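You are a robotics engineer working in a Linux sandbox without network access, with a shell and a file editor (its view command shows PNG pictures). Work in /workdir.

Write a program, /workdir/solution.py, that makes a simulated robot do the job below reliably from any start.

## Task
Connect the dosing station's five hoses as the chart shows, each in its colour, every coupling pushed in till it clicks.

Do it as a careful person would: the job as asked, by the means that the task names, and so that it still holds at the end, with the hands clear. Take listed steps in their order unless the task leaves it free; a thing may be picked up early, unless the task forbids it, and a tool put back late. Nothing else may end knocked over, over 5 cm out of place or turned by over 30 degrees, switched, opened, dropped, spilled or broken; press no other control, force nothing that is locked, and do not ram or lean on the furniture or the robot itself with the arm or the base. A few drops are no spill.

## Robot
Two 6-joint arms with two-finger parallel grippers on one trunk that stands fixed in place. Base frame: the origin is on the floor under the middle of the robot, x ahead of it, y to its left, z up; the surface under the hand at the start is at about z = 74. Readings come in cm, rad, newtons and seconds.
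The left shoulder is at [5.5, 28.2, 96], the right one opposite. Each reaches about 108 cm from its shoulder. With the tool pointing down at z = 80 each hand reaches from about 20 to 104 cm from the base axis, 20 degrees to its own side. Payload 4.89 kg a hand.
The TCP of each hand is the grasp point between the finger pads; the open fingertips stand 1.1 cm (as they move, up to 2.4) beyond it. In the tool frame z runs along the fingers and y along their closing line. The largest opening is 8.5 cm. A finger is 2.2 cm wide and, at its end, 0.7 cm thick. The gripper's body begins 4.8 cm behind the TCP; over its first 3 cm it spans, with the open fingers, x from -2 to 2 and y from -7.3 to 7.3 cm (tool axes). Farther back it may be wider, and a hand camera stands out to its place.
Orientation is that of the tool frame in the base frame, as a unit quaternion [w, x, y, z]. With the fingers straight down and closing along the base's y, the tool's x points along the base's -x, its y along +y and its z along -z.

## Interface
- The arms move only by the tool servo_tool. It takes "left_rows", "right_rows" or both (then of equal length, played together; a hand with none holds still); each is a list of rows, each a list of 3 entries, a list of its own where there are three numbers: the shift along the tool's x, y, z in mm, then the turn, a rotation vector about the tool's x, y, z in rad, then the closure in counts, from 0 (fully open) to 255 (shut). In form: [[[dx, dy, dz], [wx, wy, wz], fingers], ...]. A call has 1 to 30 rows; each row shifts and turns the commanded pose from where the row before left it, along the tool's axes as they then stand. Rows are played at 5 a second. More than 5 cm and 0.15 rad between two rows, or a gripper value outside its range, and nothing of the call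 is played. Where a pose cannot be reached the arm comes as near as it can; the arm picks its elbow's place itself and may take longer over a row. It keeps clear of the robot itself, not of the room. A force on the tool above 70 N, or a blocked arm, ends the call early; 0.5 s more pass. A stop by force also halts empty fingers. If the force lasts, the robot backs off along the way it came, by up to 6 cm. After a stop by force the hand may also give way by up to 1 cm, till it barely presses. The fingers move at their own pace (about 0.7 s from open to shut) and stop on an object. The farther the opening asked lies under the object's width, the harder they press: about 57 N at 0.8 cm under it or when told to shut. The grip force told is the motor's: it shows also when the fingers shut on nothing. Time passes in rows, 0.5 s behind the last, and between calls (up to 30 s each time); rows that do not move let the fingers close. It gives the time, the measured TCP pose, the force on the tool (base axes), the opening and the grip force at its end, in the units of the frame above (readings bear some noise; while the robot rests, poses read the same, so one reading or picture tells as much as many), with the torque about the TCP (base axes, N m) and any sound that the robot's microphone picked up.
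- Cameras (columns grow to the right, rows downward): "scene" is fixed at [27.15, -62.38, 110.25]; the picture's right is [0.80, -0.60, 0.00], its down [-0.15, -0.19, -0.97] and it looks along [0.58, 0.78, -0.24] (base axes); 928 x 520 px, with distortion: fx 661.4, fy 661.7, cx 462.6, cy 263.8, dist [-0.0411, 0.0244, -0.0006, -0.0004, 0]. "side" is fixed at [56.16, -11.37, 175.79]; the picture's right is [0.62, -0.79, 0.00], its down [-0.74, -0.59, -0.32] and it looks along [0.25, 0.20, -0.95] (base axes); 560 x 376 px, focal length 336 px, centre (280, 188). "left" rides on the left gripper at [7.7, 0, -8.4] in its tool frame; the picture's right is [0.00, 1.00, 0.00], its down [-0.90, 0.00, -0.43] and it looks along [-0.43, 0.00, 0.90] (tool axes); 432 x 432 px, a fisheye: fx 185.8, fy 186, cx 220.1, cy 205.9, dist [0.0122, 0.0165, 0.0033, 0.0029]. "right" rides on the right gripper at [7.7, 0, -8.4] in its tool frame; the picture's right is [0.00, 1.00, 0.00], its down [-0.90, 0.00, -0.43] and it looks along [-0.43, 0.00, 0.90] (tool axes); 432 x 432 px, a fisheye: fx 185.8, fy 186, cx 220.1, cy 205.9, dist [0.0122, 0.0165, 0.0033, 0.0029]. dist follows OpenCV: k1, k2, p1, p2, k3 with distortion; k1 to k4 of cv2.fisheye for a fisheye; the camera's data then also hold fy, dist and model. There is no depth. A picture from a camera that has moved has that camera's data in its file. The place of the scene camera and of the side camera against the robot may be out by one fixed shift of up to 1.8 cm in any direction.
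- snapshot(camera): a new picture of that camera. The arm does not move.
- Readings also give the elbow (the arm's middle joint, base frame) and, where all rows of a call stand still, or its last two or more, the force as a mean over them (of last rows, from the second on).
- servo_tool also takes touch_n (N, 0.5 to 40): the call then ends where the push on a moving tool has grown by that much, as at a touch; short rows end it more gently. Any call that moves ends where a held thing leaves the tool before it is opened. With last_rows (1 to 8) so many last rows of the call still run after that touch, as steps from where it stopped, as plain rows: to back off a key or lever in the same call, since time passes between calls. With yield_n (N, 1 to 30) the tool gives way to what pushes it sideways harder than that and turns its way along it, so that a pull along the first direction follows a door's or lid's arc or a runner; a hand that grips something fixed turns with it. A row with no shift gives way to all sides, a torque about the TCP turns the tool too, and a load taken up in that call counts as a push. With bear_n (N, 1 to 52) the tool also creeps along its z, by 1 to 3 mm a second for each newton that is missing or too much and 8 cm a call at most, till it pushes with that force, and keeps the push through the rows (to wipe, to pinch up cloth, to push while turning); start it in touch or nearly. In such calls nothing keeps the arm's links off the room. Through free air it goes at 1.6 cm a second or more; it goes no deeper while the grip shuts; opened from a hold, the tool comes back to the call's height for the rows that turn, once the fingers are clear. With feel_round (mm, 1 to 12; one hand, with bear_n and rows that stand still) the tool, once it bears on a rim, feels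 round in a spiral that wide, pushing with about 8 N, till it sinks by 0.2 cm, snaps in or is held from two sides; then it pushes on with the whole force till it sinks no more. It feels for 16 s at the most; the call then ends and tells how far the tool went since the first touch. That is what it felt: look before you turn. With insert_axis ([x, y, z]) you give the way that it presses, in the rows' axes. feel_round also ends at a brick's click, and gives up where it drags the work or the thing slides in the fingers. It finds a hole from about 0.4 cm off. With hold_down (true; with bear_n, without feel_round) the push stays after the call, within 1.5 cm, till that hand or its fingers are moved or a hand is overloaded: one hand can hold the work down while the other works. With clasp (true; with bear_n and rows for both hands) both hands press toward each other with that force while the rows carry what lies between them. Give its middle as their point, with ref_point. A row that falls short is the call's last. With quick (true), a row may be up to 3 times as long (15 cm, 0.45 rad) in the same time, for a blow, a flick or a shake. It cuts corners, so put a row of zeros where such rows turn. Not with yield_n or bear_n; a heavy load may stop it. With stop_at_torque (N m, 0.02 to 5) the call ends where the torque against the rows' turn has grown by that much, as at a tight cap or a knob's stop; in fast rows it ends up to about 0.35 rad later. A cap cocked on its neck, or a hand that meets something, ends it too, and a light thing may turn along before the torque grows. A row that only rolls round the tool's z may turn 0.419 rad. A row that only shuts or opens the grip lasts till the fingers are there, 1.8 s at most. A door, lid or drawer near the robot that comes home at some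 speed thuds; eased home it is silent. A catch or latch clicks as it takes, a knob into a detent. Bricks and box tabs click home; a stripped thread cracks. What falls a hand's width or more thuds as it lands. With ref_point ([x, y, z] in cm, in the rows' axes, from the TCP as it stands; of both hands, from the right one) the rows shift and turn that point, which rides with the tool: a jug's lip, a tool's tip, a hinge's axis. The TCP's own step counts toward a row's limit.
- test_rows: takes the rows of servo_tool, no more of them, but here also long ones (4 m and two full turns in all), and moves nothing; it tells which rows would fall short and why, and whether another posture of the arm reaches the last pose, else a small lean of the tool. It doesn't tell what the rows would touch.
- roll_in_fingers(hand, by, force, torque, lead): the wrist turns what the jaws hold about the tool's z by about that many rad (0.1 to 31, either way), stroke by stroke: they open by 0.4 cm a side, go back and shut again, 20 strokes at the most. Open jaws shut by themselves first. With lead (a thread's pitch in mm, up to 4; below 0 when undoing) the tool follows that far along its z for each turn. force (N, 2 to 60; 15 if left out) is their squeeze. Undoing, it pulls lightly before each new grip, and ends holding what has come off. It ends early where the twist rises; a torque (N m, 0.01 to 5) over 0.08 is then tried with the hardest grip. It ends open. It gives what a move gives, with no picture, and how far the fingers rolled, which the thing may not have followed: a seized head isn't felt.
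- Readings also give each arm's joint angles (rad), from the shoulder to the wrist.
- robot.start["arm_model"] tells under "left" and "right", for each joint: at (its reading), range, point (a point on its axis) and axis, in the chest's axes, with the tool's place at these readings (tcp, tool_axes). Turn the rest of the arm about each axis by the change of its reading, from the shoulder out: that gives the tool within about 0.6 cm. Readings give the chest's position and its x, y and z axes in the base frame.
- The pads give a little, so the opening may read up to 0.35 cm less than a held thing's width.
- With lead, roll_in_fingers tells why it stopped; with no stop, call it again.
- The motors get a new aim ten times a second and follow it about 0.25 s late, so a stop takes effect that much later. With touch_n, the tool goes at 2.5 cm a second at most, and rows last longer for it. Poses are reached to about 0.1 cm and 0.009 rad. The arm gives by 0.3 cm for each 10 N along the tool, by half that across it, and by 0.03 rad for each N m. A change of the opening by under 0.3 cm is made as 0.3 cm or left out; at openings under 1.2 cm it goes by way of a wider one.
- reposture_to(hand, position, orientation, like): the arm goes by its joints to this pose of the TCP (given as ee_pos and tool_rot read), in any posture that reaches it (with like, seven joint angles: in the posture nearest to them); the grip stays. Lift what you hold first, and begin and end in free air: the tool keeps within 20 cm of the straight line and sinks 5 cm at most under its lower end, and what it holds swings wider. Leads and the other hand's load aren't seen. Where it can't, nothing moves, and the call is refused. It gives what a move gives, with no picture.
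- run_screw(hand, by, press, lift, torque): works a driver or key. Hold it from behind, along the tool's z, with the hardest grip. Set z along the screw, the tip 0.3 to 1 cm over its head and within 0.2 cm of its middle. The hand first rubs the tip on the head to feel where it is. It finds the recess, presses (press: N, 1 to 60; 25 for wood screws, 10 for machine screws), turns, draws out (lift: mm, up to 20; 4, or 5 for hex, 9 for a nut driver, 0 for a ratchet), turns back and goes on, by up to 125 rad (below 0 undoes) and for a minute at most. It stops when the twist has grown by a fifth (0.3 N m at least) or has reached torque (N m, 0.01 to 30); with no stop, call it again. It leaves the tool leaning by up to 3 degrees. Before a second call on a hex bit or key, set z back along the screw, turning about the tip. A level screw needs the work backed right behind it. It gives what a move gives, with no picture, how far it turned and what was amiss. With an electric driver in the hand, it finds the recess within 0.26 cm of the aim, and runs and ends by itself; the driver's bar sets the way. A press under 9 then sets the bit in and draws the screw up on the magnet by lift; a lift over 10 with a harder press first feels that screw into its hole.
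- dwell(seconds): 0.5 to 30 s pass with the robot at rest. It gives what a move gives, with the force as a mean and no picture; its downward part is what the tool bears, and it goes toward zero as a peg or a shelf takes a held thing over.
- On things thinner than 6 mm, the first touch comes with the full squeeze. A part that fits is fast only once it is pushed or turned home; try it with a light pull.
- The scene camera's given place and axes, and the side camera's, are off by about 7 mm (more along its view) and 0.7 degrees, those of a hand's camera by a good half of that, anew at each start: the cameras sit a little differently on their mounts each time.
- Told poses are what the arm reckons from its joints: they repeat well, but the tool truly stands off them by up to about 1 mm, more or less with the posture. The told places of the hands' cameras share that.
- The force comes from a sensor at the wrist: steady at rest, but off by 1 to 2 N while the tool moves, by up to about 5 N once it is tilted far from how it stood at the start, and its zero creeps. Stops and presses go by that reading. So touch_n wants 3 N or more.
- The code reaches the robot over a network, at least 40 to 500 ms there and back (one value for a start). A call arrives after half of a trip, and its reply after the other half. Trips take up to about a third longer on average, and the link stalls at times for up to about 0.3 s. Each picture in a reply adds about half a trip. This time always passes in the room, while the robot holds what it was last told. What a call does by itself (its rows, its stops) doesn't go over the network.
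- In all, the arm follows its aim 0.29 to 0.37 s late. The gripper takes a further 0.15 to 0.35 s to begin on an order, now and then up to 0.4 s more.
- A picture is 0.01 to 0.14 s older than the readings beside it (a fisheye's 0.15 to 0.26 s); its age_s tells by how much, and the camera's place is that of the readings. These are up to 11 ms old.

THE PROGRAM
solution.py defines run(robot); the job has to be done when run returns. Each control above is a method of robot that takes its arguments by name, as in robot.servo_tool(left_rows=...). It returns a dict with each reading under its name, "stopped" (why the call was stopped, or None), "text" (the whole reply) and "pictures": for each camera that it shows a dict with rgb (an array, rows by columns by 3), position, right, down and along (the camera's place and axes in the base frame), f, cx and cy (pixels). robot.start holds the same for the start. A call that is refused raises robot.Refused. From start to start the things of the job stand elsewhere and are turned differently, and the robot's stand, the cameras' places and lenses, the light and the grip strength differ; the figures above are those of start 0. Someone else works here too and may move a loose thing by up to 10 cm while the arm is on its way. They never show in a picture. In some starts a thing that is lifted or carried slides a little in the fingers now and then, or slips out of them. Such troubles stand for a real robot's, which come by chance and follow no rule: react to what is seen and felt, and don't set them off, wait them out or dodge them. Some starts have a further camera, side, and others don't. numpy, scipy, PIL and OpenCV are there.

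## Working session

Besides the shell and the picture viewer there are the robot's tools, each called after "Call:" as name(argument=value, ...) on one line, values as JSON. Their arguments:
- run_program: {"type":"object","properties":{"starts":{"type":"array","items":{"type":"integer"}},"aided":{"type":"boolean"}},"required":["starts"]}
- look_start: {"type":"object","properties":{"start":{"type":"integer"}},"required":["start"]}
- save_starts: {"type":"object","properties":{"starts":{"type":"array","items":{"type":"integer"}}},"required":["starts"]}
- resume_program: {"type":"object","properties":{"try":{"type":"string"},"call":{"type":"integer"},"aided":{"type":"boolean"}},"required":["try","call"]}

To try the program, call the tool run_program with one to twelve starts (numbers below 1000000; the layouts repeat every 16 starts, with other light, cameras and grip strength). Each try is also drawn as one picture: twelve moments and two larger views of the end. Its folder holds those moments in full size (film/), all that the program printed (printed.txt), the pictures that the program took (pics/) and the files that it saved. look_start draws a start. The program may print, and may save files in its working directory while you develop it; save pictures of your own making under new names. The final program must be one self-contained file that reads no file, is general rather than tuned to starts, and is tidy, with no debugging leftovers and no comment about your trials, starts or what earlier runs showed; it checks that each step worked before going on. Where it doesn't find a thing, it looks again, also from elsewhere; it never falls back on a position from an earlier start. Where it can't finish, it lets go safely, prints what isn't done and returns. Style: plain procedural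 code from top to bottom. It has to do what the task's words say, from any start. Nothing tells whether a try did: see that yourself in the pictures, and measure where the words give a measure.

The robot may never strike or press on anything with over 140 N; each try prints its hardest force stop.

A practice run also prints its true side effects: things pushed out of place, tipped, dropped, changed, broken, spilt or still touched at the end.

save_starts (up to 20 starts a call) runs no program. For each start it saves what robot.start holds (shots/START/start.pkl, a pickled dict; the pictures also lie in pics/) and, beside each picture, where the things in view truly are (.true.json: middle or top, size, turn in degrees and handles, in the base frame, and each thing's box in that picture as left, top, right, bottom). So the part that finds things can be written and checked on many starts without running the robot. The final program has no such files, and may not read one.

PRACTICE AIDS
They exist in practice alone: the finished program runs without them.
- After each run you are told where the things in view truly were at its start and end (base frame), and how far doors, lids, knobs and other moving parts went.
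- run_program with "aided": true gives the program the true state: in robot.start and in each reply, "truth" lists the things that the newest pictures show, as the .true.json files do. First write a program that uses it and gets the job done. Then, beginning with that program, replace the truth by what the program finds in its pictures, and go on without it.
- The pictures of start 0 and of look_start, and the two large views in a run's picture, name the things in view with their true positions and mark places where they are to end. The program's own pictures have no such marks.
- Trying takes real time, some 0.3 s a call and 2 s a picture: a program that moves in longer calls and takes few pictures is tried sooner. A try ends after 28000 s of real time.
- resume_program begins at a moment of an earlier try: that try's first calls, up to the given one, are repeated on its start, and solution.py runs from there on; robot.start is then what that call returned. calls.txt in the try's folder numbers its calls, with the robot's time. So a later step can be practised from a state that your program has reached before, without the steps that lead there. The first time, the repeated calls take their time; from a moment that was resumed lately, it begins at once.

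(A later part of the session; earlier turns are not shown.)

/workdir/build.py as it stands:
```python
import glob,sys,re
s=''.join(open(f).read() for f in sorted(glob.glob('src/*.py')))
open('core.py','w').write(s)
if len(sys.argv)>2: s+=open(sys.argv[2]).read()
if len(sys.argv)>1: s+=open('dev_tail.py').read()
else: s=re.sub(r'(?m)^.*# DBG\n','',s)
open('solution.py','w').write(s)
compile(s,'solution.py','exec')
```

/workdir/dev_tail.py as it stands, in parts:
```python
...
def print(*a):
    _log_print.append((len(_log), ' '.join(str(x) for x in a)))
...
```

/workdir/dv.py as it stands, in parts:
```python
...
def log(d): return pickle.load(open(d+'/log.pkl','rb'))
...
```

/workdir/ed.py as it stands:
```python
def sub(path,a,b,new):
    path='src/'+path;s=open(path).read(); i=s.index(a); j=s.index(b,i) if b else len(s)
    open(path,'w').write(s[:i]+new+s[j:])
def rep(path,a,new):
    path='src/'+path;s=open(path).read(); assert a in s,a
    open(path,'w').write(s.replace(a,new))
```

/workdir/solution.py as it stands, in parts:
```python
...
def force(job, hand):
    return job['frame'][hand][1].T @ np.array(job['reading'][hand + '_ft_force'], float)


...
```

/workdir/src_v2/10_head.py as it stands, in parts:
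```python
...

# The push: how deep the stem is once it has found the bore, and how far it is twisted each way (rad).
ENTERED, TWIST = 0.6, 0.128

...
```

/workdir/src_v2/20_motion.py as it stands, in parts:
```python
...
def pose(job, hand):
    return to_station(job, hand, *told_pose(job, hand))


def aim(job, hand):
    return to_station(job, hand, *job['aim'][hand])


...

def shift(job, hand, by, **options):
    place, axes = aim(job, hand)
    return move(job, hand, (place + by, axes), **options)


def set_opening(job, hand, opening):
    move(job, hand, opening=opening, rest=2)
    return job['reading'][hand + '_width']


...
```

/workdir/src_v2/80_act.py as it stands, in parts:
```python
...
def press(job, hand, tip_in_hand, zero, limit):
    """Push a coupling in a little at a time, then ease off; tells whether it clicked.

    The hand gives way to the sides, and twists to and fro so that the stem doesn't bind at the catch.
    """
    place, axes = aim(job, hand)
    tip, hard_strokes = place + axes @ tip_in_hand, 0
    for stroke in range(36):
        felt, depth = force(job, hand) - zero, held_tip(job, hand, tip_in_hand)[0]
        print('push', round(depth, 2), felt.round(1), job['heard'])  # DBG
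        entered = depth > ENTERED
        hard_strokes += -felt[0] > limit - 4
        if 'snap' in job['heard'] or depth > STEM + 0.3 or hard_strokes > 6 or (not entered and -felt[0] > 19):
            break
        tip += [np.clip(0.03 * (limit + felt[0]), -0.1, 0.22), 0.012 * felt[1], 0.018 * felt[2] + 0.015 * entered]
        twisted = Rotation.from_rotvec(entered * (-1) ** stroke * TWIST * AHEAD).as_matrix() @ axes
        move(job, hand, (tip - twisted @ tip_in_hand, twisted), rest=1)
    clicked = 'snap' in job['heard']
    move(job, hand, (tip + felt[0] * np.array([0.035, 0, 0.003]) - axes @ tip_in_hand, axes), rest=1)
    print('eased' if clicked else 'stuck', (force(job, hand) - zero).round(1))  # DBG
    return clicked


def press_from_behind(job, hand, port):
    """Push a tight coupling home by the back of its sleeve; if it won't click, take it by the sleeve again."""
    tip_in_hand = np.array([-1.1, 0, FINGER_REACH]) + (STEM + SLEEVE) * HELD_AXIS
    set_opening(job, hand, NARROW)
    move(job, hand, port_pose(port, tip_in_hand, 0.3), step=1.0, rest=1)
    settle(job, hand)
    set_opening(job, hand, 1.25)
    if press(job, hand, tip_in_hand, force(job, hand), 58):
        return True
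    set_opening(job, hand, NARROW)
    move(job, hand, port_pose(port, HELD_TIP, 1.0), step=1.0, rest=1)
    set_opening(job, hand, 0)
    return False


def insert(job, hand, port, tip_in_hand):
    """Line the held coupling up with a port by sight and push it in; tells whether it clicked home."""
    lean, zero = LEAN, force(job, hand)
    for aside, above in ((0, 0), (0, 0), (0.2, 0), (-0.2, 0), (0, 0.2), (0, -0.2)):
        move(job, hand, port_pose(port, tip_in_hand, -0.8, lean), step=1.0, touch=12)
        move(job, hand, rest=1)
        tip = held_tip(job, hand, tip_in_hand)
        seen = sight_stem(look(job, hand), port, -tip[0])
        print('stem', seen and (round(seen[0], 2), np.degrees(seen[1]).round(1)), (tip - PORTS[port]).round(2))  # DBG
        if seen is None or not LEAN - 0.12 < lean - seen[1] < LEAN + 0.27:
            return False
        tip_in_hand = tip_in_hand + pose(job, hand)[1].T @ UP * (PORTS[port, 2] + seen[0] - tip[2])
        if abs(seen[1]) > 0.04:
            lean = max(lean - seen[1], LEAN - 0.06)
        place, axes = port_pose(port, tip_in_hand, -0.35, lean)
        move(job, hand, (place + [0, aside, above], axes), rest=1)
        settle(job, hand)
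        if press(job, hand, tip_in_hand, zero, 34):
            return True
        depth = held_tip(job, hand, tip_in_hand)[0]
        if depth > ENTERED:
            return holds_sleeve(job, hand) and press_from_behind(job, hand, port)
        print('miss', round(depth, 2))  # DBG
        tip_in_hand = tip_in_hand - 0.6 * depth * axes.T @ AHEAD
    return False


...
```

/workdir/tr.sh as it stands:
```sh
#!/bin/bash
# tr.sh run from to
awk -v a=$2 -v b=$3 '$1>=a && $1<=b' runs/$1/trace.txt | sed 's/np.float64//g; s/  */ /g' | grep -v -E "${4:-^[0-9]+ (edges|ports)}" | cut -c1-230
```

```bash
cd /workdir && cat src/50_table.py src/70_plan.py
```

```text
# ---------------------------------------------------------------- seeing the hoses

HUES = np.array([[-0.6, 0.8], [0.99, -0.12], [-0.96, -0.28]])
VIVID = np.array([0.7, 0.36, 0.42])
CELL, MAP_ROWS, MAP_COLUMNS = 0.2, 255, 600
MAP_CORNER = np.array([-0.3, 60.0, 0.0])
LEVELS = (0.3, 0.9, 1.5, 2.2, 2.9, 3.6)


def chroma_of(rgb):
    red, green, blue = np.moveaxis(np.log(rgb.astype(np.float32) + 12), -1, 0)
    return np.stack([red - green, blue - (red + green) / 2], -1)


def colour_shares(chroma):
    """How clearly blue, pink and green each chroma is, from 0 to 1."""
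    along, across = chroma @ HUES.T, np.abs(chroma @ np.array([-HUES[:, 1], HUES[:, 0]]))
    return np.clip((along - 0.8 * across - 0.03) / VIVID, 0, 1).astype(np.float32)


def add_colours(view):
    """Give a view its colour shares and its darkness, both against the grey of the table."""
    rows, columns = view['rgb'].shape[:2]
    direction = rays(view, np.stack(np.meshgrid(np.arange(columns), np.arange(rows)), -1).astype(float))
    on_table = view['place'] + direction * (view['place'][2] / np.clip(-direction[..., 2:], 1e-3, None))
    table = (on_table[..., 0] < -0.5) & (on_table[..., 0] > -49) & in_sight(view, view['place'] + direction)
    chroma, light = chroma_of(view['rgb']), view['rgb'].max(-1).astype(np.float32)
    both = np.dstack([chroma, light])
    usual = np.median(both[table], 0) if table.any() else np.array([0, 0, 128])
    ground = np.broadcast_to(usual, both.shape)
    for tolerance in (0.25, 0.13):
        plain = (table & (np.linalg.norm(chroma - ground[..., :2], axis=-1) < tolerance)).astype(np.float32)
        ground = ((cv2.GaussianBlur(both * plain[..., None], (0, 0), 11) + 0.01 * usual)
                  / (cv2.GaussianBlur(plain, (0, 0), 11)[..., None] + 0.01))
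    view['table'] = (on_table[..., 0] < -0.2) & (direction[..., 2] < 0)
    view['colours'] = colour_shares(chroma - ground[..., :2])
    view['dark'] = np.clip((0.75 - light / ground[..., 2]) / 0.45, 0, 1).astype(np.float32)
    view['bright'] = np.clip((light / ground[..., 2] - 1.12) / 0.3, 0, 1).astype(np.float32)
    return view


def cells_of(points):
    """The map's (column, row) under points."""
    return (MAP_CORNER[1::-1] - points[..., 1::-1]) / CELL


def map_table(views):
    """Top views of the table: where the cameras agree on a colour at some height, and at a sleeve's height."""
    layers = []
    for level in LEVELS:
        points = grid(MAP_CORNER + level * UP, -CELL * AHEAD, MAP_ROWS, -CELL * LEFT, MAP_COLUMNS)
        total, logs, weights = 0, 0, 1e-6
        for view in views:
            aside = np.linalg.norm(points[..., :2] - view['place'][:2], axis=-1)
            weight = (in_sight(view, points) / (1 + (aside / 24) ** 4) ** 2).astype(np.float32)[..., None]
            seen = sample(np.dstack([view['colours'], view['dark']]) * view['table'][..., None], project(view, points))
            total, logs, weights = total + weight * seen, logs + weight * np.log(seen + 0.1), weights + weight
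        likely = (weights > 1e-4) * np.clip(1 - 0.06 * level - 0.02 * max(0, level - 1.5) * (-points[..., :1] - 14).clip(0), 0, 1)
        layers.append((np.exp(logs / weights) - 0.1)[..., :3] * likely)
        if level == SLEEVE_RADIUS:
            sleeve_level = total / weights
    return {'colours': np.clip(np.max(layers, 0), 0, 1).astype(np.float32), 'sleeves': sleeve_level, 'views': views}


def coupling_stencils(yaw):
    """Weights round a sleeve's middle, for its own colour and for darkness."""
    offsets = grid(19 * CELL * (AHEAD + LEFT), -CELL * AHEAD, 39, -CELL * LEFT, 39)
    along, across = offsets @ heading(yaw), np.abs(offsets @ heading(yaw + np.pi / 2))

    def patch(back, front, inner, outer):
        weight = np.clip(np.minimum.reduce([along - back, front - along, across - inner, outer - across]) / CELL + 0.5, 0, 1)
        return (weight / weight.sum()).astype(np.float32)

    colour = (0.4 * patch(-1.1, 1.1, -1, 0.4) + 0.6 * patch(-1.1, 1.1, 0.45, 0.8) - 0.45 * patch(-1.3, 1.3, 1.2, 1.6)
              - 0.3 * patch(1.7, 2.7, -1, 0.8) - 0.2 * patch(-2.6, -1.7, 0.6, 1.1) + 0.2 * patch(-3.4, -2.4, -1, 0.25))
    return colour, 0.3 * (patch(-2.0, -1.5, -1, 0.3) - patch(1.6, 2.6, -1, 0.3))


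def find_couplings(table, colour, count):
    """Up to `count` loose couplings of a colour, each as its tip and the way it points."""
    yaws = np.radians(np.arange(-180, 180, 7.5))
    own, dark = (np.ascontiguousarray(table['sleeves'][..., k]) for k in (colour, 3))
    own = np.minimum(own * 1.3, 1)
    scores = np.array([cv2.filter2D(own, -1, a, borderType=cv2.BORDER_CONSTANT)
                       + cv2.filter2D(dark, -1, b, borderType=cv2.BORDER_CONSTANT) for a, b in map(coupling_stencils, yaws)])
    best = scores.max(0)
    middles = grid(MAP_CORNER + SLEEVE_RADIUS * UP, -CELL * AHEAD, MAP_ROWS, -CELL * LEFT, MAP_COLUMNS)
    found = []
    while len(found) < count and best.max() > 0.5:
        row, column = np.unravel_index(best.argmax(), best.shape)
        middle, yaw = middles[row, column], yaws[scores[:, row, column].argmax()]
        found.append({'colour': colour, 'tip': middle + (SLEEVE / 2 + STEM) * heading(yaw), 'yaw': yaw, 'port': None, 'seen': True})
        best[np.linalg.norm(middles - middle, axis=-1) < 1.7] = 0
    return found


def nut_end(coupling):
    return coupling['tip'] - (STEM + SLEEVE + NUT) * heading(coupling['yaw'])


def trace_hose(table, start, ends):
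    """Follow the hose from a coupling: the cost and the way to each of `ends`, and the best way to nowhere."""
    step, turns = 0.5, np.radians([-17, -10, -5, 0, 5, 10, 17])
    own = table['colours'][..., start['colour']]
    hose = np.maximum(cv2.GaussianBlur(np.minimum(own * 1.4, 1), (0, 0), 0.7), 0.6 * table['colours'].max(-1))
    aside = np.repeat([-0.3, 0, 0.3], 3)
    yaws = start['yaw'] + np.pi + np.tile([-0.15, 0, 0.15], 3)
    places = nut_end(start)[:2] + aside[:, None] * heading(start['yaw'] + np.pi / 2)[:2]
    costs = np.abs(aside)
    history = [(places, None)]
    arrivals = [(np.inf, 0, 0)] * (len(ends) + 1)
    for n in range(1, int((HOSE_LENGTH + 4) / step)):
        parents = np.repeat(np.arange(len(costs)), len(turns))
        turn = np.tile(turns, len(costs))
        yaws = yaws[parents] + turn
        places = places[parents] + step * np.stack([np.cos(yaws), np.sin(yaws)], -1)
        costs = costs[parents] + 1 - sample(hose, cells_of(places)) + 6 * turn ** 2
        order = np.argsort(costs)
        keys = np.round(np.c_[places / 0.3, yaws / 0.2]).astype(np.int64) @ [10 ** 8, 10 ** 4, 1]
        keep = order[np.sort(np.unique(keys[order], return_index=True)[1])[:1200]]
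        places, yaws, costs = places[keep], yaws[keep], costs[keep]
        history.append((places, parents[keep]))
        excess = n * step - HOSE_LENGTH
        if excess < -8:
            continue
        fair = costs - costs.min() * excess / (n * step) + (0.8 if excess > 0 else 0.4) * excess ** 2
        totals = [fair + 3 * ((places - nut_end(end)[:2]) ** 2).sum(-1) + 6 * wrap(yaws - end['yaw']) ** 2 for end in ends]
        for k, total in enumerate(totals + [fair]):
            arrivals[k] = min(arrivals[k], (total.min(), n, total.argmin()))
    traces = []
    for cost, n, index in arrivals:
        way = []
        for places, parents in history[n::-1]:
            way.append(places[index])
            index = None if parents is None else parents[index]
        traces.append((cost, np.array(way[::-1])))
    return traces


def pair_up(table, ends):
    """Give each coupling of one colour its hose's way and its mate, and note how sure that is."""
    traces = [trace_hose(table, end, ends) for end in ends]
    options = []
    for mates in itertools.permutations(range(len(ends))):
        if all(mates[m] == k for k, m in enumerate(mates)):
            options.append((sum(traces[k][-1][0] + 14 if m == k else traces[k][m][0] for k, m in enumerate(mates)), mates))
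    options.sort()
    for (k, m), end in zip(enumerate(options[0][1]), ends):
        end['doubt'], end['way'] = traces[k][-1 if m == k else m]
        end['sureness'] = min([cost - options[0][0] for cost, mates in options if mates[k] != m], default=99)
        end['mate'] = hidden_mate(end) if m == k else ends[m]
        colours = sample(table['colours'], cells_of(end['way']))
        end['covered'] = np.clip((colours.max(1) - colours[:, end['colour']]) / 0.25, 0, 1)


def hidden_mate(coupling):
    """The coupling that has to be at the far end of a hose, though it doesn't show."""
    way = coupling['way']
    yaw = np.arctan2(*(way[-1] - way[-4])[::-1])
    return dict(coupling, tip=np.r_[way[-1], SLEEVE_RADIUS] + (STEM + SLEEVE + NUT) * heading(yaw), yaw=yaw,
                way=way[::-1], mate=coupling, port=None, seen=False)


def find_hoses(table, links, plugged):
    """All couplings, loose or in a port, with their hoses."""
    couplings = []
    for colour in range(len(COLOURS)):
        ports = [port for port in links if links[port][0] == colour]
        ends = [{'colour': colour, 'tip': PORTS[port] + STEM * AHEAD, 'yaw': 0.0, 'port': port, 'seen': True}
                for port in ports if port in plugged]
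        ends += find_couplings(table, colour, len(ports) - len(ends))
        pair_up(table, ends)
        couplings += ends + [end['mate'] for end in ends if not end['mate']['seen']]
    return couplings


# ---------------------------------------------------------------- room for the hand

def gripper_points(opening):
    half = opening / 2
    outline = np.array([(1.1, half + 0.7, FINGER_REACH), (1.1, half + 1.4, -1), (1.8, half + 3.3, -1.7),
                        (1.8, 6.7, -7), (3.3, 3.3, -9.7), (3.3, 3.3, -22)])
    edge = np.concatenate([np.linspace(a, b, 4) for a, b in zip(outline, outline[1:])])
    housings = list(itertools.product((-5.6, 9.7), (-2.5, 2.5), (-8, -11.5)))
    return np.vstack([edge * (x, y, 1) for x in (-1, 1) for y in (-1, 0, 1)] + [housings])


def clearance(place, axes, points, plugged=()):
    """How far points of the tool stay from the station and the couplings in it."""
    front, right, left, top = np.array(BULK + tuple((-4.5, y - 1, y + 1, 5) for y in PORTS[list(plugged), 1])).T
    x, y, z = (place + points @ axes.T).T[..., None]
    return np.maximum.reduce([front - x, right - y, y - left, z - top]).min()


def discs(coupling):
    """A coupling and its half of the hose, from the tip on, as discs (x, y, radius) half a cm apart."""
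    behind = np.arange(0.25, STEM + SLEEVE + NUT, 0.5)
    radii = np.where((behind > STEM) & (behind < STEM + SLEEVE), SLEEVE_RADIUS, NUT_RADIUS)
    way = coupling['way'][:len(coupling['way']) // 2 + 2]
    body = coupling['tip'][:2] - behind[:, None] * heading(coupling['yaw'])[:2]
    return np.vstack([np.c_[body, radii], np.c_[way, np.full(len(way), HOSE_RADIUS)]])


def clutter(couplings, own, free):
    """The discs of all that lies on the table, but for the stretch `free` of one coupling's own."""
    return np.vstack([np.delete(discs(c), free, 0) if c is own else discs(c) for c in couplings])


def room(obstacles, middle, yaw, length, width):
    """The gap between discs and a rectangle."""
    offsets = np.abs((obstacles[:, :2] - middle[:2]) @ turn_about_z(yaw)[:2, :2]) - [length / 2, width / 2]
    return (np.linalg.norm(offsets.clip(0), axis=1) + offsets.max(1).clip(None, 0) - obstacles[:, 2]).min()


def finger_room(obstacles, tip, yaw):
    """The gap that is left round the fingers when they stand astride a sleeve, and over its stem."""
    return min(room(obstacles, tip - 3.35 * heading(yaw), yaw, 2.5, NARROW + 1.4),
               room(obstacles, tip - 1.5 * heading(yaw), yaw, 2.0, 0.2) + 0.2)


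def sleeve_grasp(coupling):
    axes = tool_axes(coupling['yaw'], LEAN)
    return coupling['tip'] - axes @ HELD_TIP, axes


def can_grasp(job, couplings, coupling):
    failures = sum(np.linalg.norm(coupling['tip'] - tip) < 1 for tip in job['failed'])
    return (coupling['seen'] and failures < 2 and abs(wrap(coupling['yaw'])) < np.radians(105)
            and finger_room(clutter(couplings, coupling, np.s_[:16]), coupling['tip'], coupling['yaw']) > -0.1
            and clearance(*sleeve_grasp(coupling), gripper_points(WIDE), job['plugged']) > 0.4)


def pinches(job, couplings, coupling, indices):
    """The poses in which the fingers can pinch a hose, as (cost, index on its way, the way's direction, pose)."""
    way, ends = coupling['way'], (coupling, coupling['mate'])
    others = np.vstack([discs(c)[:10] if any(c is end for end in ends) else discs(c) for c in couplings])
    options = []
    for index in indices:
        onward = np.arctan2(*(way[index + 2] - way[index - 2])[::-1])
        rest = np.delete(np.c_[way, np.full(len(way), HOSE_RADIUS)], np.s_[index - 5:index + 6], 0)
        gap = room(np.vstack([others, rest]), way[index], onward, 2.4, PINCH + 1.4)
        for yaw in wrap(onward + np.array([0, np.pi])):
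            for lean in (0, 0.25):
                axes = tool_axes(yaw, lean)
                place = np.r_[way[index], 0.12 + 1.1 * np.sin(lean)] - FINGER_REACH * axes[:, 2]
                if gap > -0.6 and abs(yaw) < 2.2 and clearance(place, axes, gripper_points(PINCH), job['plugged']) > 0.7:
                    failures = sum(np.linalg.norm(place - tried) < 1.5 for tried in job['failed'])
                    options.append((20 * max(0, 0.5 - gap) + 8 * lean + 10 * failures, index, onward, (place, axes)))
                    break
    return options


def choose_hand(job, poses):
    """The hand on whose side the poses lie, or else the other, if it reaches them all."""
    side = np.mean([to_base(job, 'left', *p)[0][1] for p in poses])
    for hand in HANDS if side > 0 else HANDS[::-1]:
        make_way(job, hand)
        way = [job['aim'][hand]] + [to_base(job, hand, *p) for p in poses]
        rows = [row for a, b in zip(way, way[1:]) for row in rows_between(a, b, 0, 25, 0.8)]
        reply = job['robot'].test_rows(**{hand + '_rows': rows})
        if 'every row is in reach' in reply['text']:
            return hand
        print('test', hand, reply['text'][:300])  # DBG
    return None


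# ---------------------------------------------------------------- which hose goes where

def is_left_end(coupling):
    """Whether the hose, laid out as a U with both tips ahead, has this coupling on the left."""
    steps = np.diff(coupling['way'], axis=0)
    turning = wrap(np.diff(np.arctan2(steps[:, 1], steps[:, 0]))).sum()
    return turning > wrap(coupling['mate']['yaw'] - coupling['yaw'])


def begun_hoses(couplings, links):
    """The hoses with one end in a port, each as (loose coupling, its port, whether it surely is that hose's)."""
    plugged = [c['port'] for c in couplings]
    begun = []
    for coupling in couplings:
        if coupling['port'] is not None and links[coupling['port']][1] not in plugged:
            loose = [c for c in couplings if c['colour'] == coupling['colour'] and c['port'] is None and c['seen']]
            is_last = sum(links[port][0] == coupling['colour'] and port not in plugged for port in links) == 1
            end = loose[0] if is_last and loose else coupling['mate']
            if end['port'] is None:
                begun.append((end, links[coupling['port']][1], is_last or coupling['sureness'] > 4))
    return begun


def waiting_hoses(couplings, links):
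    """The hoses with no end in a port, from left to right, each as (left coupling, its port, its bay)."""
    plugged = [c['port'] for c in couplings]
    bays = dict(zip([port for port in sorted(links) if port < links[port][1]], BAYS))
    waiting = []
    for colour in range(len(COLOURS)):
        ports = [port for port in bays if links[port][0] == colour and port not in plugged and links[port][1] not in plugged]
        ends = []
        for coupling in sorted(couplings, key=lambda c: c['doubt'] + 10 * (not c['mate']['seen'])):
            if (coupling['colour'] == colour and coupling['seen'] and coupling['port'] is None and coupling['mate']['port'] is None
                    and all(coupling['mate'] is not end for end in ends)):
                ends.append(coupling)
        ends = sorted(ends[:len(ports)], key=lambda c: -c['way'][:, 1].mean())
        waiting += [(end if is_left_end(end) else end['mate'], port, bays[port]) for end, port in zip(ends, ports)]
    return sorted(waiting, key=lambda hose: hose[1])


def other_discs(couplings, coupling):
    """The discs of all hoses but a coupling's own."""
    return np.vstack([discs(c) for c in couplings if c is not coupling and c is not coupling['mate']] + [[99, 0, 0]])


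def lies_ready(job, couplings, coupling, bay, is_next):
    """Whether a hose lies alone in its bay, and back out of the way unless it is the next to go in."""
    ends = coupling, coupling['mate']
    own, others = np.vstack([discs(end) for end in ends]), other_discs(couplings, coupling)
    return (np.linalg.norm(own[:, None, :2] - others[:, :2], axis=-1).min() > 1 and abs(own[:, 1].mean() - bay) < 7
            and all(can_grasp(job, couplings, end) and abs(wrap(end['yaw'])) < 0.8 and (is_next or end['tip'][0] < -17) for end in ends))


def burial(couplings, coupling):
    """How much lies, or may lie, on top of a hose; what is near its middle counts most."""
    way = coupling['way']
    alike = other_discs([c for c in couplings if c['colour'] == coupling['colour']], coupling)
    crossed = np.linalg.norm(way[:, None] - alike[:, :2], axis=-1).min(1) < 0.5
    covered = (coupling if coupling['seen'] else coupling['mate'])['covered']
    return (covered + 0.5 * crossed) @ (3 - 2 * np.abs(np.linspace(-1, 1, len(way))))


def place_in_bay(bay, along):
    """The place and direction of a hose in its bay, `along` from its middle toward its right end."""
    angle = np.clip(along / BEND_RADIUS, -np.pi / 2, np.pi / 2)
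    bend = np.array([BAY_BACK + BEND_RADIUS, bay, 0]) - BEND_RADIUS * heading(angle)
    return bend + (along - angle * BEND_RADIUS) * heading(angle - np.pi / 2), angle - np.pi / 2


def plan_lay(job, couplings, coupling, bay):
    """The cost of laying a hose in its bay now, where to pinch it and where to put that; None if it can't be pinched."""
    others = other_discs(couplings, coupling)
    crowding, bay = min((0.3 * abs(aside) + min(10, 0.5 * sum((np.abs(others[:, 1] - bay - aside) < BEND_RADIUS + 3)
                                                              & (others[:, 0] < BAY_BACK + BAY_LENGTH + 1))), bay + aside)
                        for aside in (0, 2, -2, 4, -4))
    middle = len(coupling['way']) // 2
    options = []
    for cost, index, onward, grasp in pinches(job, couplings, coupling, range(5, 2 * middle - 6)):
        place, direction = place_in_bay(bay, 0.5 * (index - middle))
        axes = turn_about_z(direction - onward) @ grasp[1]
        if axes[1, 1] > -0.6:
            cost += 0.6 * abs(index - middle) + (axes[0, 1] * bay < 0) + crowding + min(15, 2 * burial(couplings, coupling))
            options.append((cost, grasp, (place + 0.7 * UP - FINGER_REACH * axes[:, 2], axes)))
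    return min(options, key=lambda option: option[0], default=None)
```

```bash
cd /workdir && grep -h -E "moved|lost|nopinch|caught|CRASH|test " runs/017*/trace.txt runs/013*/trace.txt | cut -c1-160 | sort | uniq -c | sort -rn | head -20; cat > events.py <<'E'
from dv import *
import sys,collections,re
for d in sorted(glob.glob(sys.argv[1])):
    L=log(d); c=collections.Counter(); fm=0
    for i,e in enumerate(L):
        r=e['reply']
        for l in r['text'].splitlines():
            if l.startswith('heard'): c[l+' @'+e['stack'][1]]+=1
        if r.get('stopped'): c[re.sub(r'[-\d.]+','',r['stopped'])[:50]+' @'+e['stack'][1]]+=1
    print(d[5:],dict(c))
E
python3 events.py 'runs/017*'; ./tr.sh 017_start45 457 514 '^[0-9]+ (ports|seen)'
```

```text
017_start33 {'heard: snap @press': 10}
017_start34 {'heard: snap @press': 10}
017_start35 {'heard: snap @press': 10}
017_start37 {'heard: snap @press': 10}
017_start38 {'heard: snap @press': 10}
017_start43 {'heard: snap @press': 10}
017_start45 {'heard: snap @press': 10}
017_start47 {'heard: snap @press': 10}
017_start48 {'heard: snap @press': 10}
017_start57 {'heard: snap @press': 10}
017_start60 {'heard: snap @press': 10}
017_start62 {'heard: snap @press': 10}
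457 next green [-22.8 -41. 0.9] 0.0 6
463 fit [-0.06 -0.19 0. ] [-22.86 -41.19 0.9 ] [-2.7 -2.7] 0.17
465 short 0.04 False
466 width 1.82
467 carried 1.82 [-1.8 -0.3 -1.1]
471 edges 0.36 [ 0. -0.01 -0.03]
471 stem ((-0.02), (-1.0)) [-0.79 -0.12 -0.02]
472 push -0.3 [-0.2 0.1 -0.6] 
473 push -0.13 [-0.8 -0.1 -0.3] 
474 push -0.04 [-3.5 -0.8 -0.3] 
475 push -0.03 [-9.3 0.1 1.7] 
476 push -0.04 [-15.9 -0.6 2.6] 
477 push -0.03 [-22.7 -1. 2.3] 
478 stuck [-0.9 -0.8 -0.3]
478 miss -0.04
481 edges 0.47 [ 0. 0.01 -0.03]
481 stem ((0.04), (-0.5)) [-0.77 -0.04 -0. ]
482 push -0.32 [-0.3 -0.3 -0.8] 
483 push -0.09 [-0.9 -1.2 0.3] 
484 push -0.01 [-5.1 -1.7 0.4] 
485 push -0.01 [-8.6 -0.8 -0.1] 
486 push -0.0 [-15.9 -0.9 2.2] 
487 push -0.0 [-23.2 -1.3 1.7] 
488 stuck [-1.6 -0.8 -0.7]
488 miss -0.0
491 edges 0.38 [ 0. -0.01 -0.03]
491 stem ((-0.02), (1.0)) [-0.76 -0.08 -0.05]
492 push -0.34 [-0.3 -0.1 -0.6] 
493 push -0.1 [-0. -0.6 -0.9] 
494 push 0.1 [-0.1 -0.6 -0.6] 
495 push 0.31 [-0.9 -0.7 -0.3] 
496 push 0.44 [-4. -0.9 -0.6] 
497 push 0.55 [-6.9 -0.5 -0.3] 
498 push 0.9 [-4.7 -0.6 -0.8] 
499 push 0.98 [-7.6 -0.6 1.1] 
500 push 1.12 [-9.8 -0.2 0.7] 
501 push 1.22 [-14.4 -1.1 1. ] 
502 push 1.49 [-12.4 -1.4 0. ] heard: snap
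503 eased [ 2. 0.1 -1.7]
514 next green [-17.7 -36.6 0.9] -75.0 9
```

```bash
cd /workdir && python3 - <<'E'
from ed import *
rep('80_act.py',"""    print('eased' if clicked else 'stuck', (force(job, hand) - zero).round(1))  # DBG
    return clicked
""","""    print('eased' if clicked else 'stuck', (force(job, hand) - zero).round(1))  # DBG
    return clicked or 'snap' in job['heard']
""")
rep('80_act.py',"force(job, hand), 58)","force(job, hand), PUSH_FROM_BEHIND)")
rep('80_act.py',"zero, 34)","zero, PUSH_IN_GRIP)")
rep('10_head.py',"# The push: how deep the stem is once it has found the bore, and how far it is twisted each way (rad).\nENTERED, TWIST = 0.6, 0.128",
"# The push: how deep the stem is once it has found the bore, its twist each way (rad), and the most force (N).\nENTERED, TWIST = 0.6, 0.128\nPUSH_IN_GRIP, PUSH_FROM_BEHIND = 34, 58")
rep('50_table.py',"'sleeves': sleeve_level, 'views': views}","'sleeves': sleeve_level}")
E
grep -n "'views'" src/*.py; python3 build.py && cat > unused.py <<'E'
import ast,re,collections
s=open('solution.py').read();t=ast.parse(s)
use=collections.Counter(n.id for n in ast.walk(t) if isinstance(n,ast.Name) and isinstance(n.ctx,ast.Load))
for n in t.body:
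    if isinstance(n,ast.FunctionDef):
        if not use[n.name]: print('unused fn',n.name)
        loads={m.id for m in ast.walk(n) if isinstance(m,ast.Name) and isinstance(m.ctx,ast.Load)}
        st={m.id for m in ast.walk(n) if isinstance(m,ast.Name) and isinstance(m.ctx,ast.Store)}|{a.arg for a in n.args.args}
        if st-loads-{'_'}: print(n.name,'unused locals',st-loads-{'_'})
    if isinstance(n,ast.Assign):
        for m in ast.walk(n.targets[0]):
            if isinstance(m,ast.Name) and not use[m.id]: print('unused const',m.id)
print(len(s.splitlines()),max(map(len,s.splitlines())),re.findall(r'print\(.*',s))
for k in sorted(set(re.findall(r"'(\w+)':",s))): 
    if len(re.findall(r"\['%s'\]"%k,s))==0: print('key never read',k)
E
python3 unused.py
```

```text
unused fn shift
unused fn run
1198 139 ["print('The station or its chart could not be made out.')", "print('Not connected: ' + ', '.join(left) if left else 'All five hoses are connected.')"]
key never read _rows
key never read left
key never read touch_n
```

```bash
cd /workdir && python3 - <<'E'
from ed import *
sub('20_motion.py','def shift(','def set_opening','')
E
python3 build.py && python3 unused.py && awk 'length>125{print FILENAME": "FNR": "length}' solution.py; cp solution.py clean_v2.py
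cat > fault.py <<'E'


import random as _random
_rng = _random.Random()
_move, _press = move, press
_left = {'carry': 3, 'lay_in_bay': 2}
def move(job, hand, *poses, **kw):
    import sys
    who = sys._getframe(1).f_code.co_name
    if who in _left and _left[who] and len(poses) > 1 and _rng.random() < 0.3:
        _left[who] -= 1
        k = _rng.randrange(1, len(poses)); part = _rng.random()
        _move(job, hand, *poses[:k], **kw)
        a = aim(job, hand)
        _move(job, hand, (a[0] + part * (poses[k][0] - a[0]), a[1]), step=2.0)
        print('INJECT drop', who, pose(job, hand)[0].round(1))
        _move(job, hand, opening=3.0, rest=4); _move(job, hand, opening=0, rest=3)
        return False
    return _move(job, hand, *poses, **kw)
def press(job, hand, tip_in_hand, zero, limit):
    if limit == PUSH_IN_GRIP and _rng.random() < 0.3:
        print('INJECT weak'); limit = 15
    return _press(job, hand, tip_in_hand, zero, limit)
E
python3 build.py dev fault.py
```

```text
unused fn run
1193 139 ["print('The station or its chart could not be made out.')", "print('Not connected: ' + ', '.join(left) if left else 'All five hoses are connected.')"]
key never read _rows
key never read left
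key never read touch_n
solution.py: 363: 130
solution.py: 439: 130
solution.py: 473: 132
solution.py: 585: 127
solution.py: 604: 128
solution.py: 610: 138
solution.py: 774: 131
solution.py: 792: 137
solution.py: 909: 130
solution.py: 1068: 139
solution.py: 1072: 138
solution.py: 1083: 126
solution.py: 1094: 130
solution.py: 1147: 128
solution.py: 1167: 135
```

Call:
run_program(starts=[1001,1002,1003,1004,1005,1006], aided=true)

```text
start 1001: the program ran to its end; ended at 1470 s after 820 calls; force stops 0; side effects: none; picture: runs/018_start1001/film.png
truly, at the start (base frame, cm): blue hose middle [56.3, 33.2, 74.6]; blue coupling middle [66.6, 41.4, 74.9], turned -71.0 degrees; blue coupling middle [69.4, 32.3, 74.9], turned -73.0 degrees; pink hose middle [62.9, 27.7, 74.4]; pink coupling middle [75.7, 25.0, 74.9], turned -123.0 degrees; pink coupling middle [71.0, 17.2, 74.9], turned -121.0 degrees; blue hose middle [61.8, 9.9, 74.4]; blue coupling middle [74.9, 10.4, 74.9], turned -108.0 degrees; blue coupling middle [72.1, 1.8, 74.9], turned -108.0 degrees; pink hose middle [57.8, -11.7, 74.4]; pink coupling middle [67.6, -2.9, 74.9], turned -68.0 degrees; pink coupling middle [70.9, -11.3, 74.9], turned -68.0 degrees; green hose middle [61.0, -25.7, 74.4]; green coupling middle [72.6, -19.5, 74.9], turned -82.0 degrees; green coupling middle [73.8, -28.4, 74.9], turned -82.0 degrees
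truly, at the end (base frame, cm): blue hose middle [67.6, 29.8, 76.0]; blue coupling middle [79.0, 40.0, 78.0], turned -89.0 degrees; blue coupling middle [79.0, 19.5, 78.0], turned -91.0 degrees; pink hose middle [67.8, 18.7, 76.1]; pink coupling middle [78.9, 29.9, 78.0], turned -89.0 degrees; pink coupling middle [79.0, 7.5, 78.0], turned -91.0 degrees; blue hose middle [68.5, 1.0, 76.2]; blue coupling middle [79.0, 14.0, 78.0], turned -89.0 degrees; blue coupling middle [79.0, -12.0, 78.0], turned -91.0 degrees; pink hose middle [67.4, -7.7, 76.1]; pink coupling middle [78.9, 2.0, 78.0], turned -89.0 degrees; pink coupling middle [78.9, -17.5, 78.0], turned -90.0 degrees; green hose middle [67.5, -16.5, 76.2]; green coupling middle [78.9, -6.5, 78.0], turned -89.0 degrees; green coupling middle [79.0, -26.5, 78.0], turned -90.0 degrees
All five hoses are connected. | real s 2166

start 1002: the program ran to its end; ended at 1331 s after 674 calls; force stops 0; side effects: none; picture: runs/018_start1002/film.png
truly, at the start (base frame, cm): blue hose middle [54.1, 41.8, 74.4]; blue coupling middle [66.5, 46.1, 74.9], turned -91.0 degrees; blue coupling middle [66.3, 37.1, 74.9], turned -91.0 degrees; pink hose middle [59.9, 17.9, 74.6]; pink coupling middle [72.3, 21.4, 74.9], turned -94.0 degrees; pink coupling middle [72.2, 14.3, 74.9], turned -87.0 degrees; blue hose middle [60.4, 12.4, 74.7]; blue coupling middle [72.7, 17.4, 74.9], turned -98.0 degrees; blue coupling middle [71.4, 8.5, 74.9], turned -97.0 degrees; pink hose middle [51.5, 6.0, 74.7]; pink coupling middle [64.3, 9.0, 74.9], turned -96.0 degrees; pink coupling middle [63.2, 0.2, 74.9], turned -97.0 degrees; green hose middle [61.2, -15.6, 74.4]; green coupling middle [73.5, -11.0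, 74.9], turned -89.0 degrees; green coupling middle [73.6, -20.0, 74.9], turned -89.0 degrees
truly, at the end (base frame, cm): blue hose middle [67.6, 34.7, 76.0]; blue coupling middle [79.0, 45.0, 78.0], turned -89.0 degrees; blue coupling middle [79.0, 24.5, 78.0], turned -91.0 degrees; pink hose middle [67.8, 23.8, 76.2]; pink coupling middle [79.0, 35.0, 78.0], turned -89.0 degrees; pink coupling middle [79.0, 12.5, 78.0], turned -91.0 degrees; blue hose middle [69.3, 4.8, 76.4]; blue coupling middle [79.0, 19.0, 78.0], turned -89.0 degrees; blue coupling middle [79.0, -7.0, 78.0], turned -91.0 degrees; pink hose middle [67.6, -2.6, 76.0]; pink coupling middle [79.0, 7.0, 78.0], turned -90.0 degrees; pink coupling middle [78.9, -12.5, 78.0], turned -90.0 degrees; green hose middle [73.8, -17.6, 79.0]; green coupling middle [66.9, -24.2, 74.9], turned -32.0 degrees; green coupling middle [63.4, -24.1, 75.0], turned -75.0 degrees
Not connected: MANIFOLD 1, WATER | real s 1836

start 1003: the program ran to its end; ended at 1241 s after 724 calls; force stops 0; side effects: none; picture: runs/018_start1003/film.png
truly, at the start (base frame, cm): blue hose middle [64.2, 32.0, 74.5]; blue coupling middle [77.1, 29.6, 74.9], turned -121.0 degrees; blue coupling middle [72.6, 22.1, 74.9], turned -119.0 degrees; pink hose middle [72.2, 20.0, 74.4]; pink coupling middle [84.3, 24.9, 74.9], turned -88.0 degrees; pink coupling middle [84.7, 15.9, 74.9], turned -88.0 degrees; blue hose middle [67.5, 9.7, 74.4]; blue coupling middle [80.7, 10.1, 74.9], turned -108.0 degrees; blue coupling middle [77.9, 1.6, 74.9], turned -108.0 degrees; pink hose middle [67.6, -13.1, 74.4]; pink coupling middle [76.7, -3.7, 74.9], turned -64.0 degrees; pink coupling middle [80.6,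 -11.8, 74.9], turned -64.0 degrees; green hose middle [73.0, -26.2, 74.4]; green coupling middle [85.4, -21.7, 74.9], turned -90.0 degrees; green coupling middle [85.3, -30.7, 74.9], turned -90.0 degrees
truly, at the end (base frame, cm): blue hose middle [77.6, 29.8, 76.1]; blue coupling middle [89.0, 40.0, 78.0], turned -89.0 degrees; blue coupling middle [89.0, 19.5, 78.0], turned -90.0 degrees; pink hose middle [77.9, 18.7, 76.4]; pink coupling middle [89.0, 7.5, 78.0], turned 90.0 degrees; pink coupling middle [89.0, 30.0, 78.0], turned 91.0 degrees; blue hose middle [78.5, 1.2, 76.5]; blue coupling middle [89.0, 14.0, 78.0], turned -89.0 degrees; blue coupling middle [89.0, -12.0, 78.0], turned -91.0 degrees; pink hose middle [77.5, -7.7, 76.1]; pink coupling middle [89.0, 2.0, 78.0], turned -90.0 degrees; pink coupling middle [89.0, -17.5, 78.0], turned -90.0 degrees; green hose middle [77.5, -16.4, 76.3]; green coupling middle [89.0, -6.5, 78.0], turned -89.0 degrees; green coupling middle [89.0, -26.5, 78.0], turned -90.0 degrees
All five hoses are connected. | real s 1813

start 1004: the program ran to its end; ended at 1136 s after 638 calls; force stops 0; side effects: none; picture: runs/018_start1004/film.png
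truly, at the start (base frame, cm): blue hose middle [61.4, 21.1, 74.4]; blue coupling middle [74.3, 23.6, 74.9], turned -99.0 degrees; blue coupling middle [72.9, 14.7, 74.9], turned -99.0 degrees; pink hose middle [74.4, 19.2, 75.2]; pink coupling middle [87.4, 17.1, 74.9], turned -123.0 degrees; pink coupling middle [82.4, 9.5, 74.9], turned -123.0 degrees; blue hose middle [68.4, 1.7, 74.4]; blue coupling middle [81.3, 3.5, 74.9], turned -101.0 degrees; blue coupling middle [79.8, -4.3, 74.9], turned -97.0 degrees; pink hose middle [62.0, -14.6, 74.4]; pink coupling middle [71.3, -5.6, 74.9], turned -67.0 degrees; pink coupling middle [75.1, -13.3, 74.9], turned -65.0 degrees; green hose middle [64.4, -29.1, 74.4]; green coupling middle [77.1, -25.8, 74.9], turned -96.0 degrees; green coupling middle [76.2, -34.8, 74.9], turned -96.0 degrees
truly, at the end (base frame, cm): blue hose middle [77.6, 19.7, 76.0]; blue coupling middle [89.0, 30.0, 78.0], turned -89.0 degrees; blue coupling middle [89.0, 9.5, 78.0], turned -90.0 degrees; pink hose middle [77.9, 8.2, 76.3]; pink coupling middle [89.0, 19.9, 78.0], turned -89.0 degrees; pink coupling middle [89.0, -2.5, 78.0], turned -91.0 degrees; blue hose middle [78.4, -9.0, 76.4]; blue coupling middle [88.9, 3.9, 78.0], turned -89.0 degrees; blue coupling middle [89.0, -22.0, 78.0], turned -91.0 degrees; pink hose middle [77.5, -17.8, 76.1]; pink coupling middle [89.0, -8.0, 78.0], turned -89.0 degrees; pink coupling middle [89.0, -27.5, 78.0], turned -90.0 degrees; green hose middle [77.5, -26.5, 76.2]; green coupling middle [88.9, -16.5, 78.0], turned -89.0 degrees; green coupling middle [89.0, -36.5, 78.0], turned -90.0 degrees
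All five hoses are connected. | real s 1633

start 1005: the program ran to its end; ended at 1302 s after 663 calls; force stops 0; side effects: none; picture: runs/018_start1005/film.png
truly, at the start (base frame, cm): blue hose middle [65.7, 37.1, 74.4]; blue coupling middle [78.6, 34.8, 74.9], turned -120.0 degrees; blue coupling middle [74.0, 27.0, 74.9], turned -120.0 degrees; pink hose middle [61.9, 16.0, 74.4]; pink coupling middle [74.9, 18.0, 74.9], turned -101.0 degrees; pink coupling middle [73.1, 9.2, 74.9], turned -101.0 degrees; blue hose middle [63.7, -4.7, 74.4]; blue coupling middle [74.9, 1.9, 74.9], turned -81.0 degrees; blue coupling middle [76.7, -6.9, 74.9], turned -79.0 degrees; pink hose middle [54.0, -8.5, 74.6]; pink coupling middle [66.1, -4.0, 74.9], turned -90.0 degrees; pink coupling middle [66.5, -12.7, 74.9], turned -90.0 degrees; green hose middle [67.2, -36.5, 74.4]; green coupling middle [76.1, -26.9, 74.9], turned -63.0 degrees; green coupling middle [80.2, -35.0, 74.9], turned -63.0 degrees
truly, at the end (base frame, cm): blue hose middle [72.6, 19.7, 76.0]; blue coupling middle [84.0, 30.0, 78.0], turned -89.0 degrees; blue coupling middle [84.0, 9.5, 78.0], turned -90.0 degrees; pink hose middle [72.9, 8.9, 76.2]; pink coupling middle [83.9, 20.0, 78.0], turned -90.0 degrees; pink coupling middle [83.9, -2.5, 78.0], turned -91.0 degrees; blue hose middle [73.4, -8.9, 76.3]; blue coupling middle [84.0, 4.0, 78.0], turned -89.0 degrees; blue coupling middle [83.9, -22.0, 78.0], turned -91.0 degrees; pink hose middle [72.5, -17.8, 76.1]; pink coupling middle [84.0, -8.0, 78.0], turned -89.0 degrees; pink coupling middle [84.0, -27.5, 78.0], turned -91.0 degrees; green hose middle [72.5, -26.5, 76.3]; green coupling middle [84.0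, -16.5, 78.0], turned -89.0 degrees; green coupling middle [84.0, -36.5, 78.0], turned -90.0 degrees
All five hoses are connected. | real s 1786

start 1006: the program ran to its end; ended at 1226 s after 663 calls; force stops 0; side effects: none; picture: runs/018_start1006/film.png
truly, at the start (base frame, cm): blue hose middle [71.6, 21.5, 74.4]; blue coupling middle [81.3, 30.3, 74.9], turned -68.0 degrees; blue coupling middle [84.7, 22.0, 74.9], turned -68.0 degrees; pink hose middle [64.5, -4.1, 74.8]; pink coupling middle [76.2, 2.1, 74.9], turned -79.0 degrees; pink coupling middle [77.0, -5.5, 74.9], turned -76.0 degrees; blue hose middle [65.3, -5.2, 74.6]; blue coupling middle [78.6, -3.0, 74.9], turned -103.0 degrees; blue coupling middle [75.4, -14.9, 74.9], turned -112.0 degrees; pink hose middle [66.5, -17.7, 74.4]; pink coupling middle [79.2, -17.8, 74.9], turned -112.0 degrees; pink coupling middle [77.1, -25.5, 74.9], turned -107.0 degrees; green hose middle [73.2, -25.2, 74.6]; green coupling middle [86.0, -24.0, 74.9], turned -106.0 degrees; green coupling middle [84.2, -32.8, 74.9], turned -105.0 degrees
truly, at the end (base frame, cm): blue hose middle [77.6, 14.7, 76.0]; blue coupling middle [88.9, 25.0, 78.0], turned -89.0 degrees; blue coupling middle [89.0, 4.5, 78.0], turned -90.0 degrees; pink hose middle [77.8, 3.7, 76.5]; pink coupling middle [88.9, -7.5, 78.0], turned 89.0 degrees; pink coupling middle [88.9, 15.0, 78.0], turned 91.0 degrees; blue hose middle [78.5, -14.1, 76.7]; blue coupling middle [89.0, -27.0, 78.0], turned 89.0 degrees; blue coupling middle [88.9, -1.0, 78.0], turned 91.0 degrees; pink hose middle [77.4, -22.7, 76.2]; pink coupling middle [88.9, -13.0, 78.0], turned -89.0 degrees; pink coupling middle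 [89.0, -32.5, 78.0], turned -90.0 degrees; green hose middle [77.4, -31.2, 76.7]; green coupling middle [89.0, -21.5, 78.0], turned -89.0 degrees; green coupling middle [88.9, -41.5, 78.0], turned -91.0 degrees
All five hoses are connected. | real s 1722
```

```bash
cd /workdir; python3 summ.py 'runs/018*'; grep -h INJECT runs/018*/trace.txt | wc -l; for d in runs/018*; do echo $d $(grep INJECT $d/trace.txt | awk '{print $1":"$3$4}'); done; python3 events.py 'runs/018*'
```

```text
018_1001 35:L6|56:L5 lost|80:L3 lost|105:L1|126:L0|147:b0 carried0.0|172:b0+44|230:b2 carried0.0|255:b2+20|311:p1+13|350:p4+22|390:b3+17|429:b7 ~61|504:b7 ~59|577:b7+26|617:p5 carried0.0|641:L5|661:p5+14|699:p8+24|738:g6+18|778:g9+24
018_1002 35:L6 lost|ghost|59:L5|80:L1|99:L3 lost|126:b0+20|166:b2+20|205:p1 carried0.0|229:L1|ghost|250:p1+23|ghost|290:p4+17|ghost|329:b3+15|367:FREE-b|389:b7 carried0.0|413:b7+28|453:p5+18|493:FREE-p|516:FREE-p|539:p8+21|ghost|578:L6 nopinch|ghost|ghost|ghost|ghost|620:L6 p0.19 nopinch|ghost|ghost|ghost|ghost|ghost
018_1003 35:L0|54:L6|73:L5|94:L3|114:L1 lost|139:L1 lost|164:L1|186:b0 carried0.0|211:b0+18|250:b2+22|305:p1+32|361:p4 carried0.0|385:p4+24|425:b3+18|463:b7+21|517:p5 carried0.0|541:p5+58|603:p8+23|644:g6+18|683:g9+21
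018_1004 35:L6|ghost|55:L5|ghost|75:L1 lost|99:L0|119:L3|139:L1|159:b0 carried0.0|184:b0 s(-0.08,-5.0)+24|223:b2 carried0.0|247:b2 carried0.0|271:b2 s(-0.14,-5.0)+19|310:p1+17|348:p4 miss-0.08+21|397:b3+16|437:b7+23|476:p5+17|515:p8+21|554:g6+15|597:g9+18
018_1005 35:L6|55:L5|77:L3|98:L1|117:L0|138:b0 carried0.0|163:b0+25|203:b2+20|242:p1+21|298:p4+19|337:b3+23|377:b7 carried0.0|402:b7+18|439:p5 carried0.0|464:p5+18|504:p8+58|567:g6+18|607:g9+29
018_1006 42:L6|62:L5|82:L3|103:L1|123:L3 lost|150:b0 carried0.0|174:b0+14|213:FREE-b|235:b2 carried0.0|260:b2 carried0.0|284:b2+20|324:p1 s(0.34,4.0)+17|364:p4+14|405:b3 s(0.34,5.0)+14|451:b7 s(0.25,1.0)+19|491:p5+16|530:p8+18|568:g6+38|625:g9+20
41
runs/018_start1001 65:droplay_in_bay 90:droplay_in_bay 159:dropcarry 188:weak 242:dropcarry 271:weak 327:weak 445:weak 520:weak 628:dropcarry
runs/018_start1002 44:droplay_in_bay 110:droplay_in_bay 216:dropcarry 400:dropcarry
runs/018_start1003 124:droplay_in_bay 149:droplay_in_bay 198:dropcarry 266:weak 321:weak 372:dropcarry 478:weak 528:dropcarry 557:weak
runs/018_start1004 83:droplay_in_bay 171:dropcarry 234:dropcarry 258:dropcarry 570:weak
runs/018_start1005 150:dropcarry 258:weak 389:dropcarry 451:dropcarry 521:weak 622:weak
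runs/018_start1006 134:droplay_in_bay 161:dropcarry 247:dropcarry 271:dropcarry 379:weak 422:weak 584:weak
018_start1001 {'heard: snap @move': 10}
018_start1002 {'heard: snap @move': 8, 'heard: thud @move': 1}
018_start1003 {'heard: thud @move': 2, 'heard: snap @move': 10}
018_start1004 {'heard: snap @move': 10}
018_start1005 {'heard: snap @move': 10}
018_start1006 {'heard: snap @move': 10}
```

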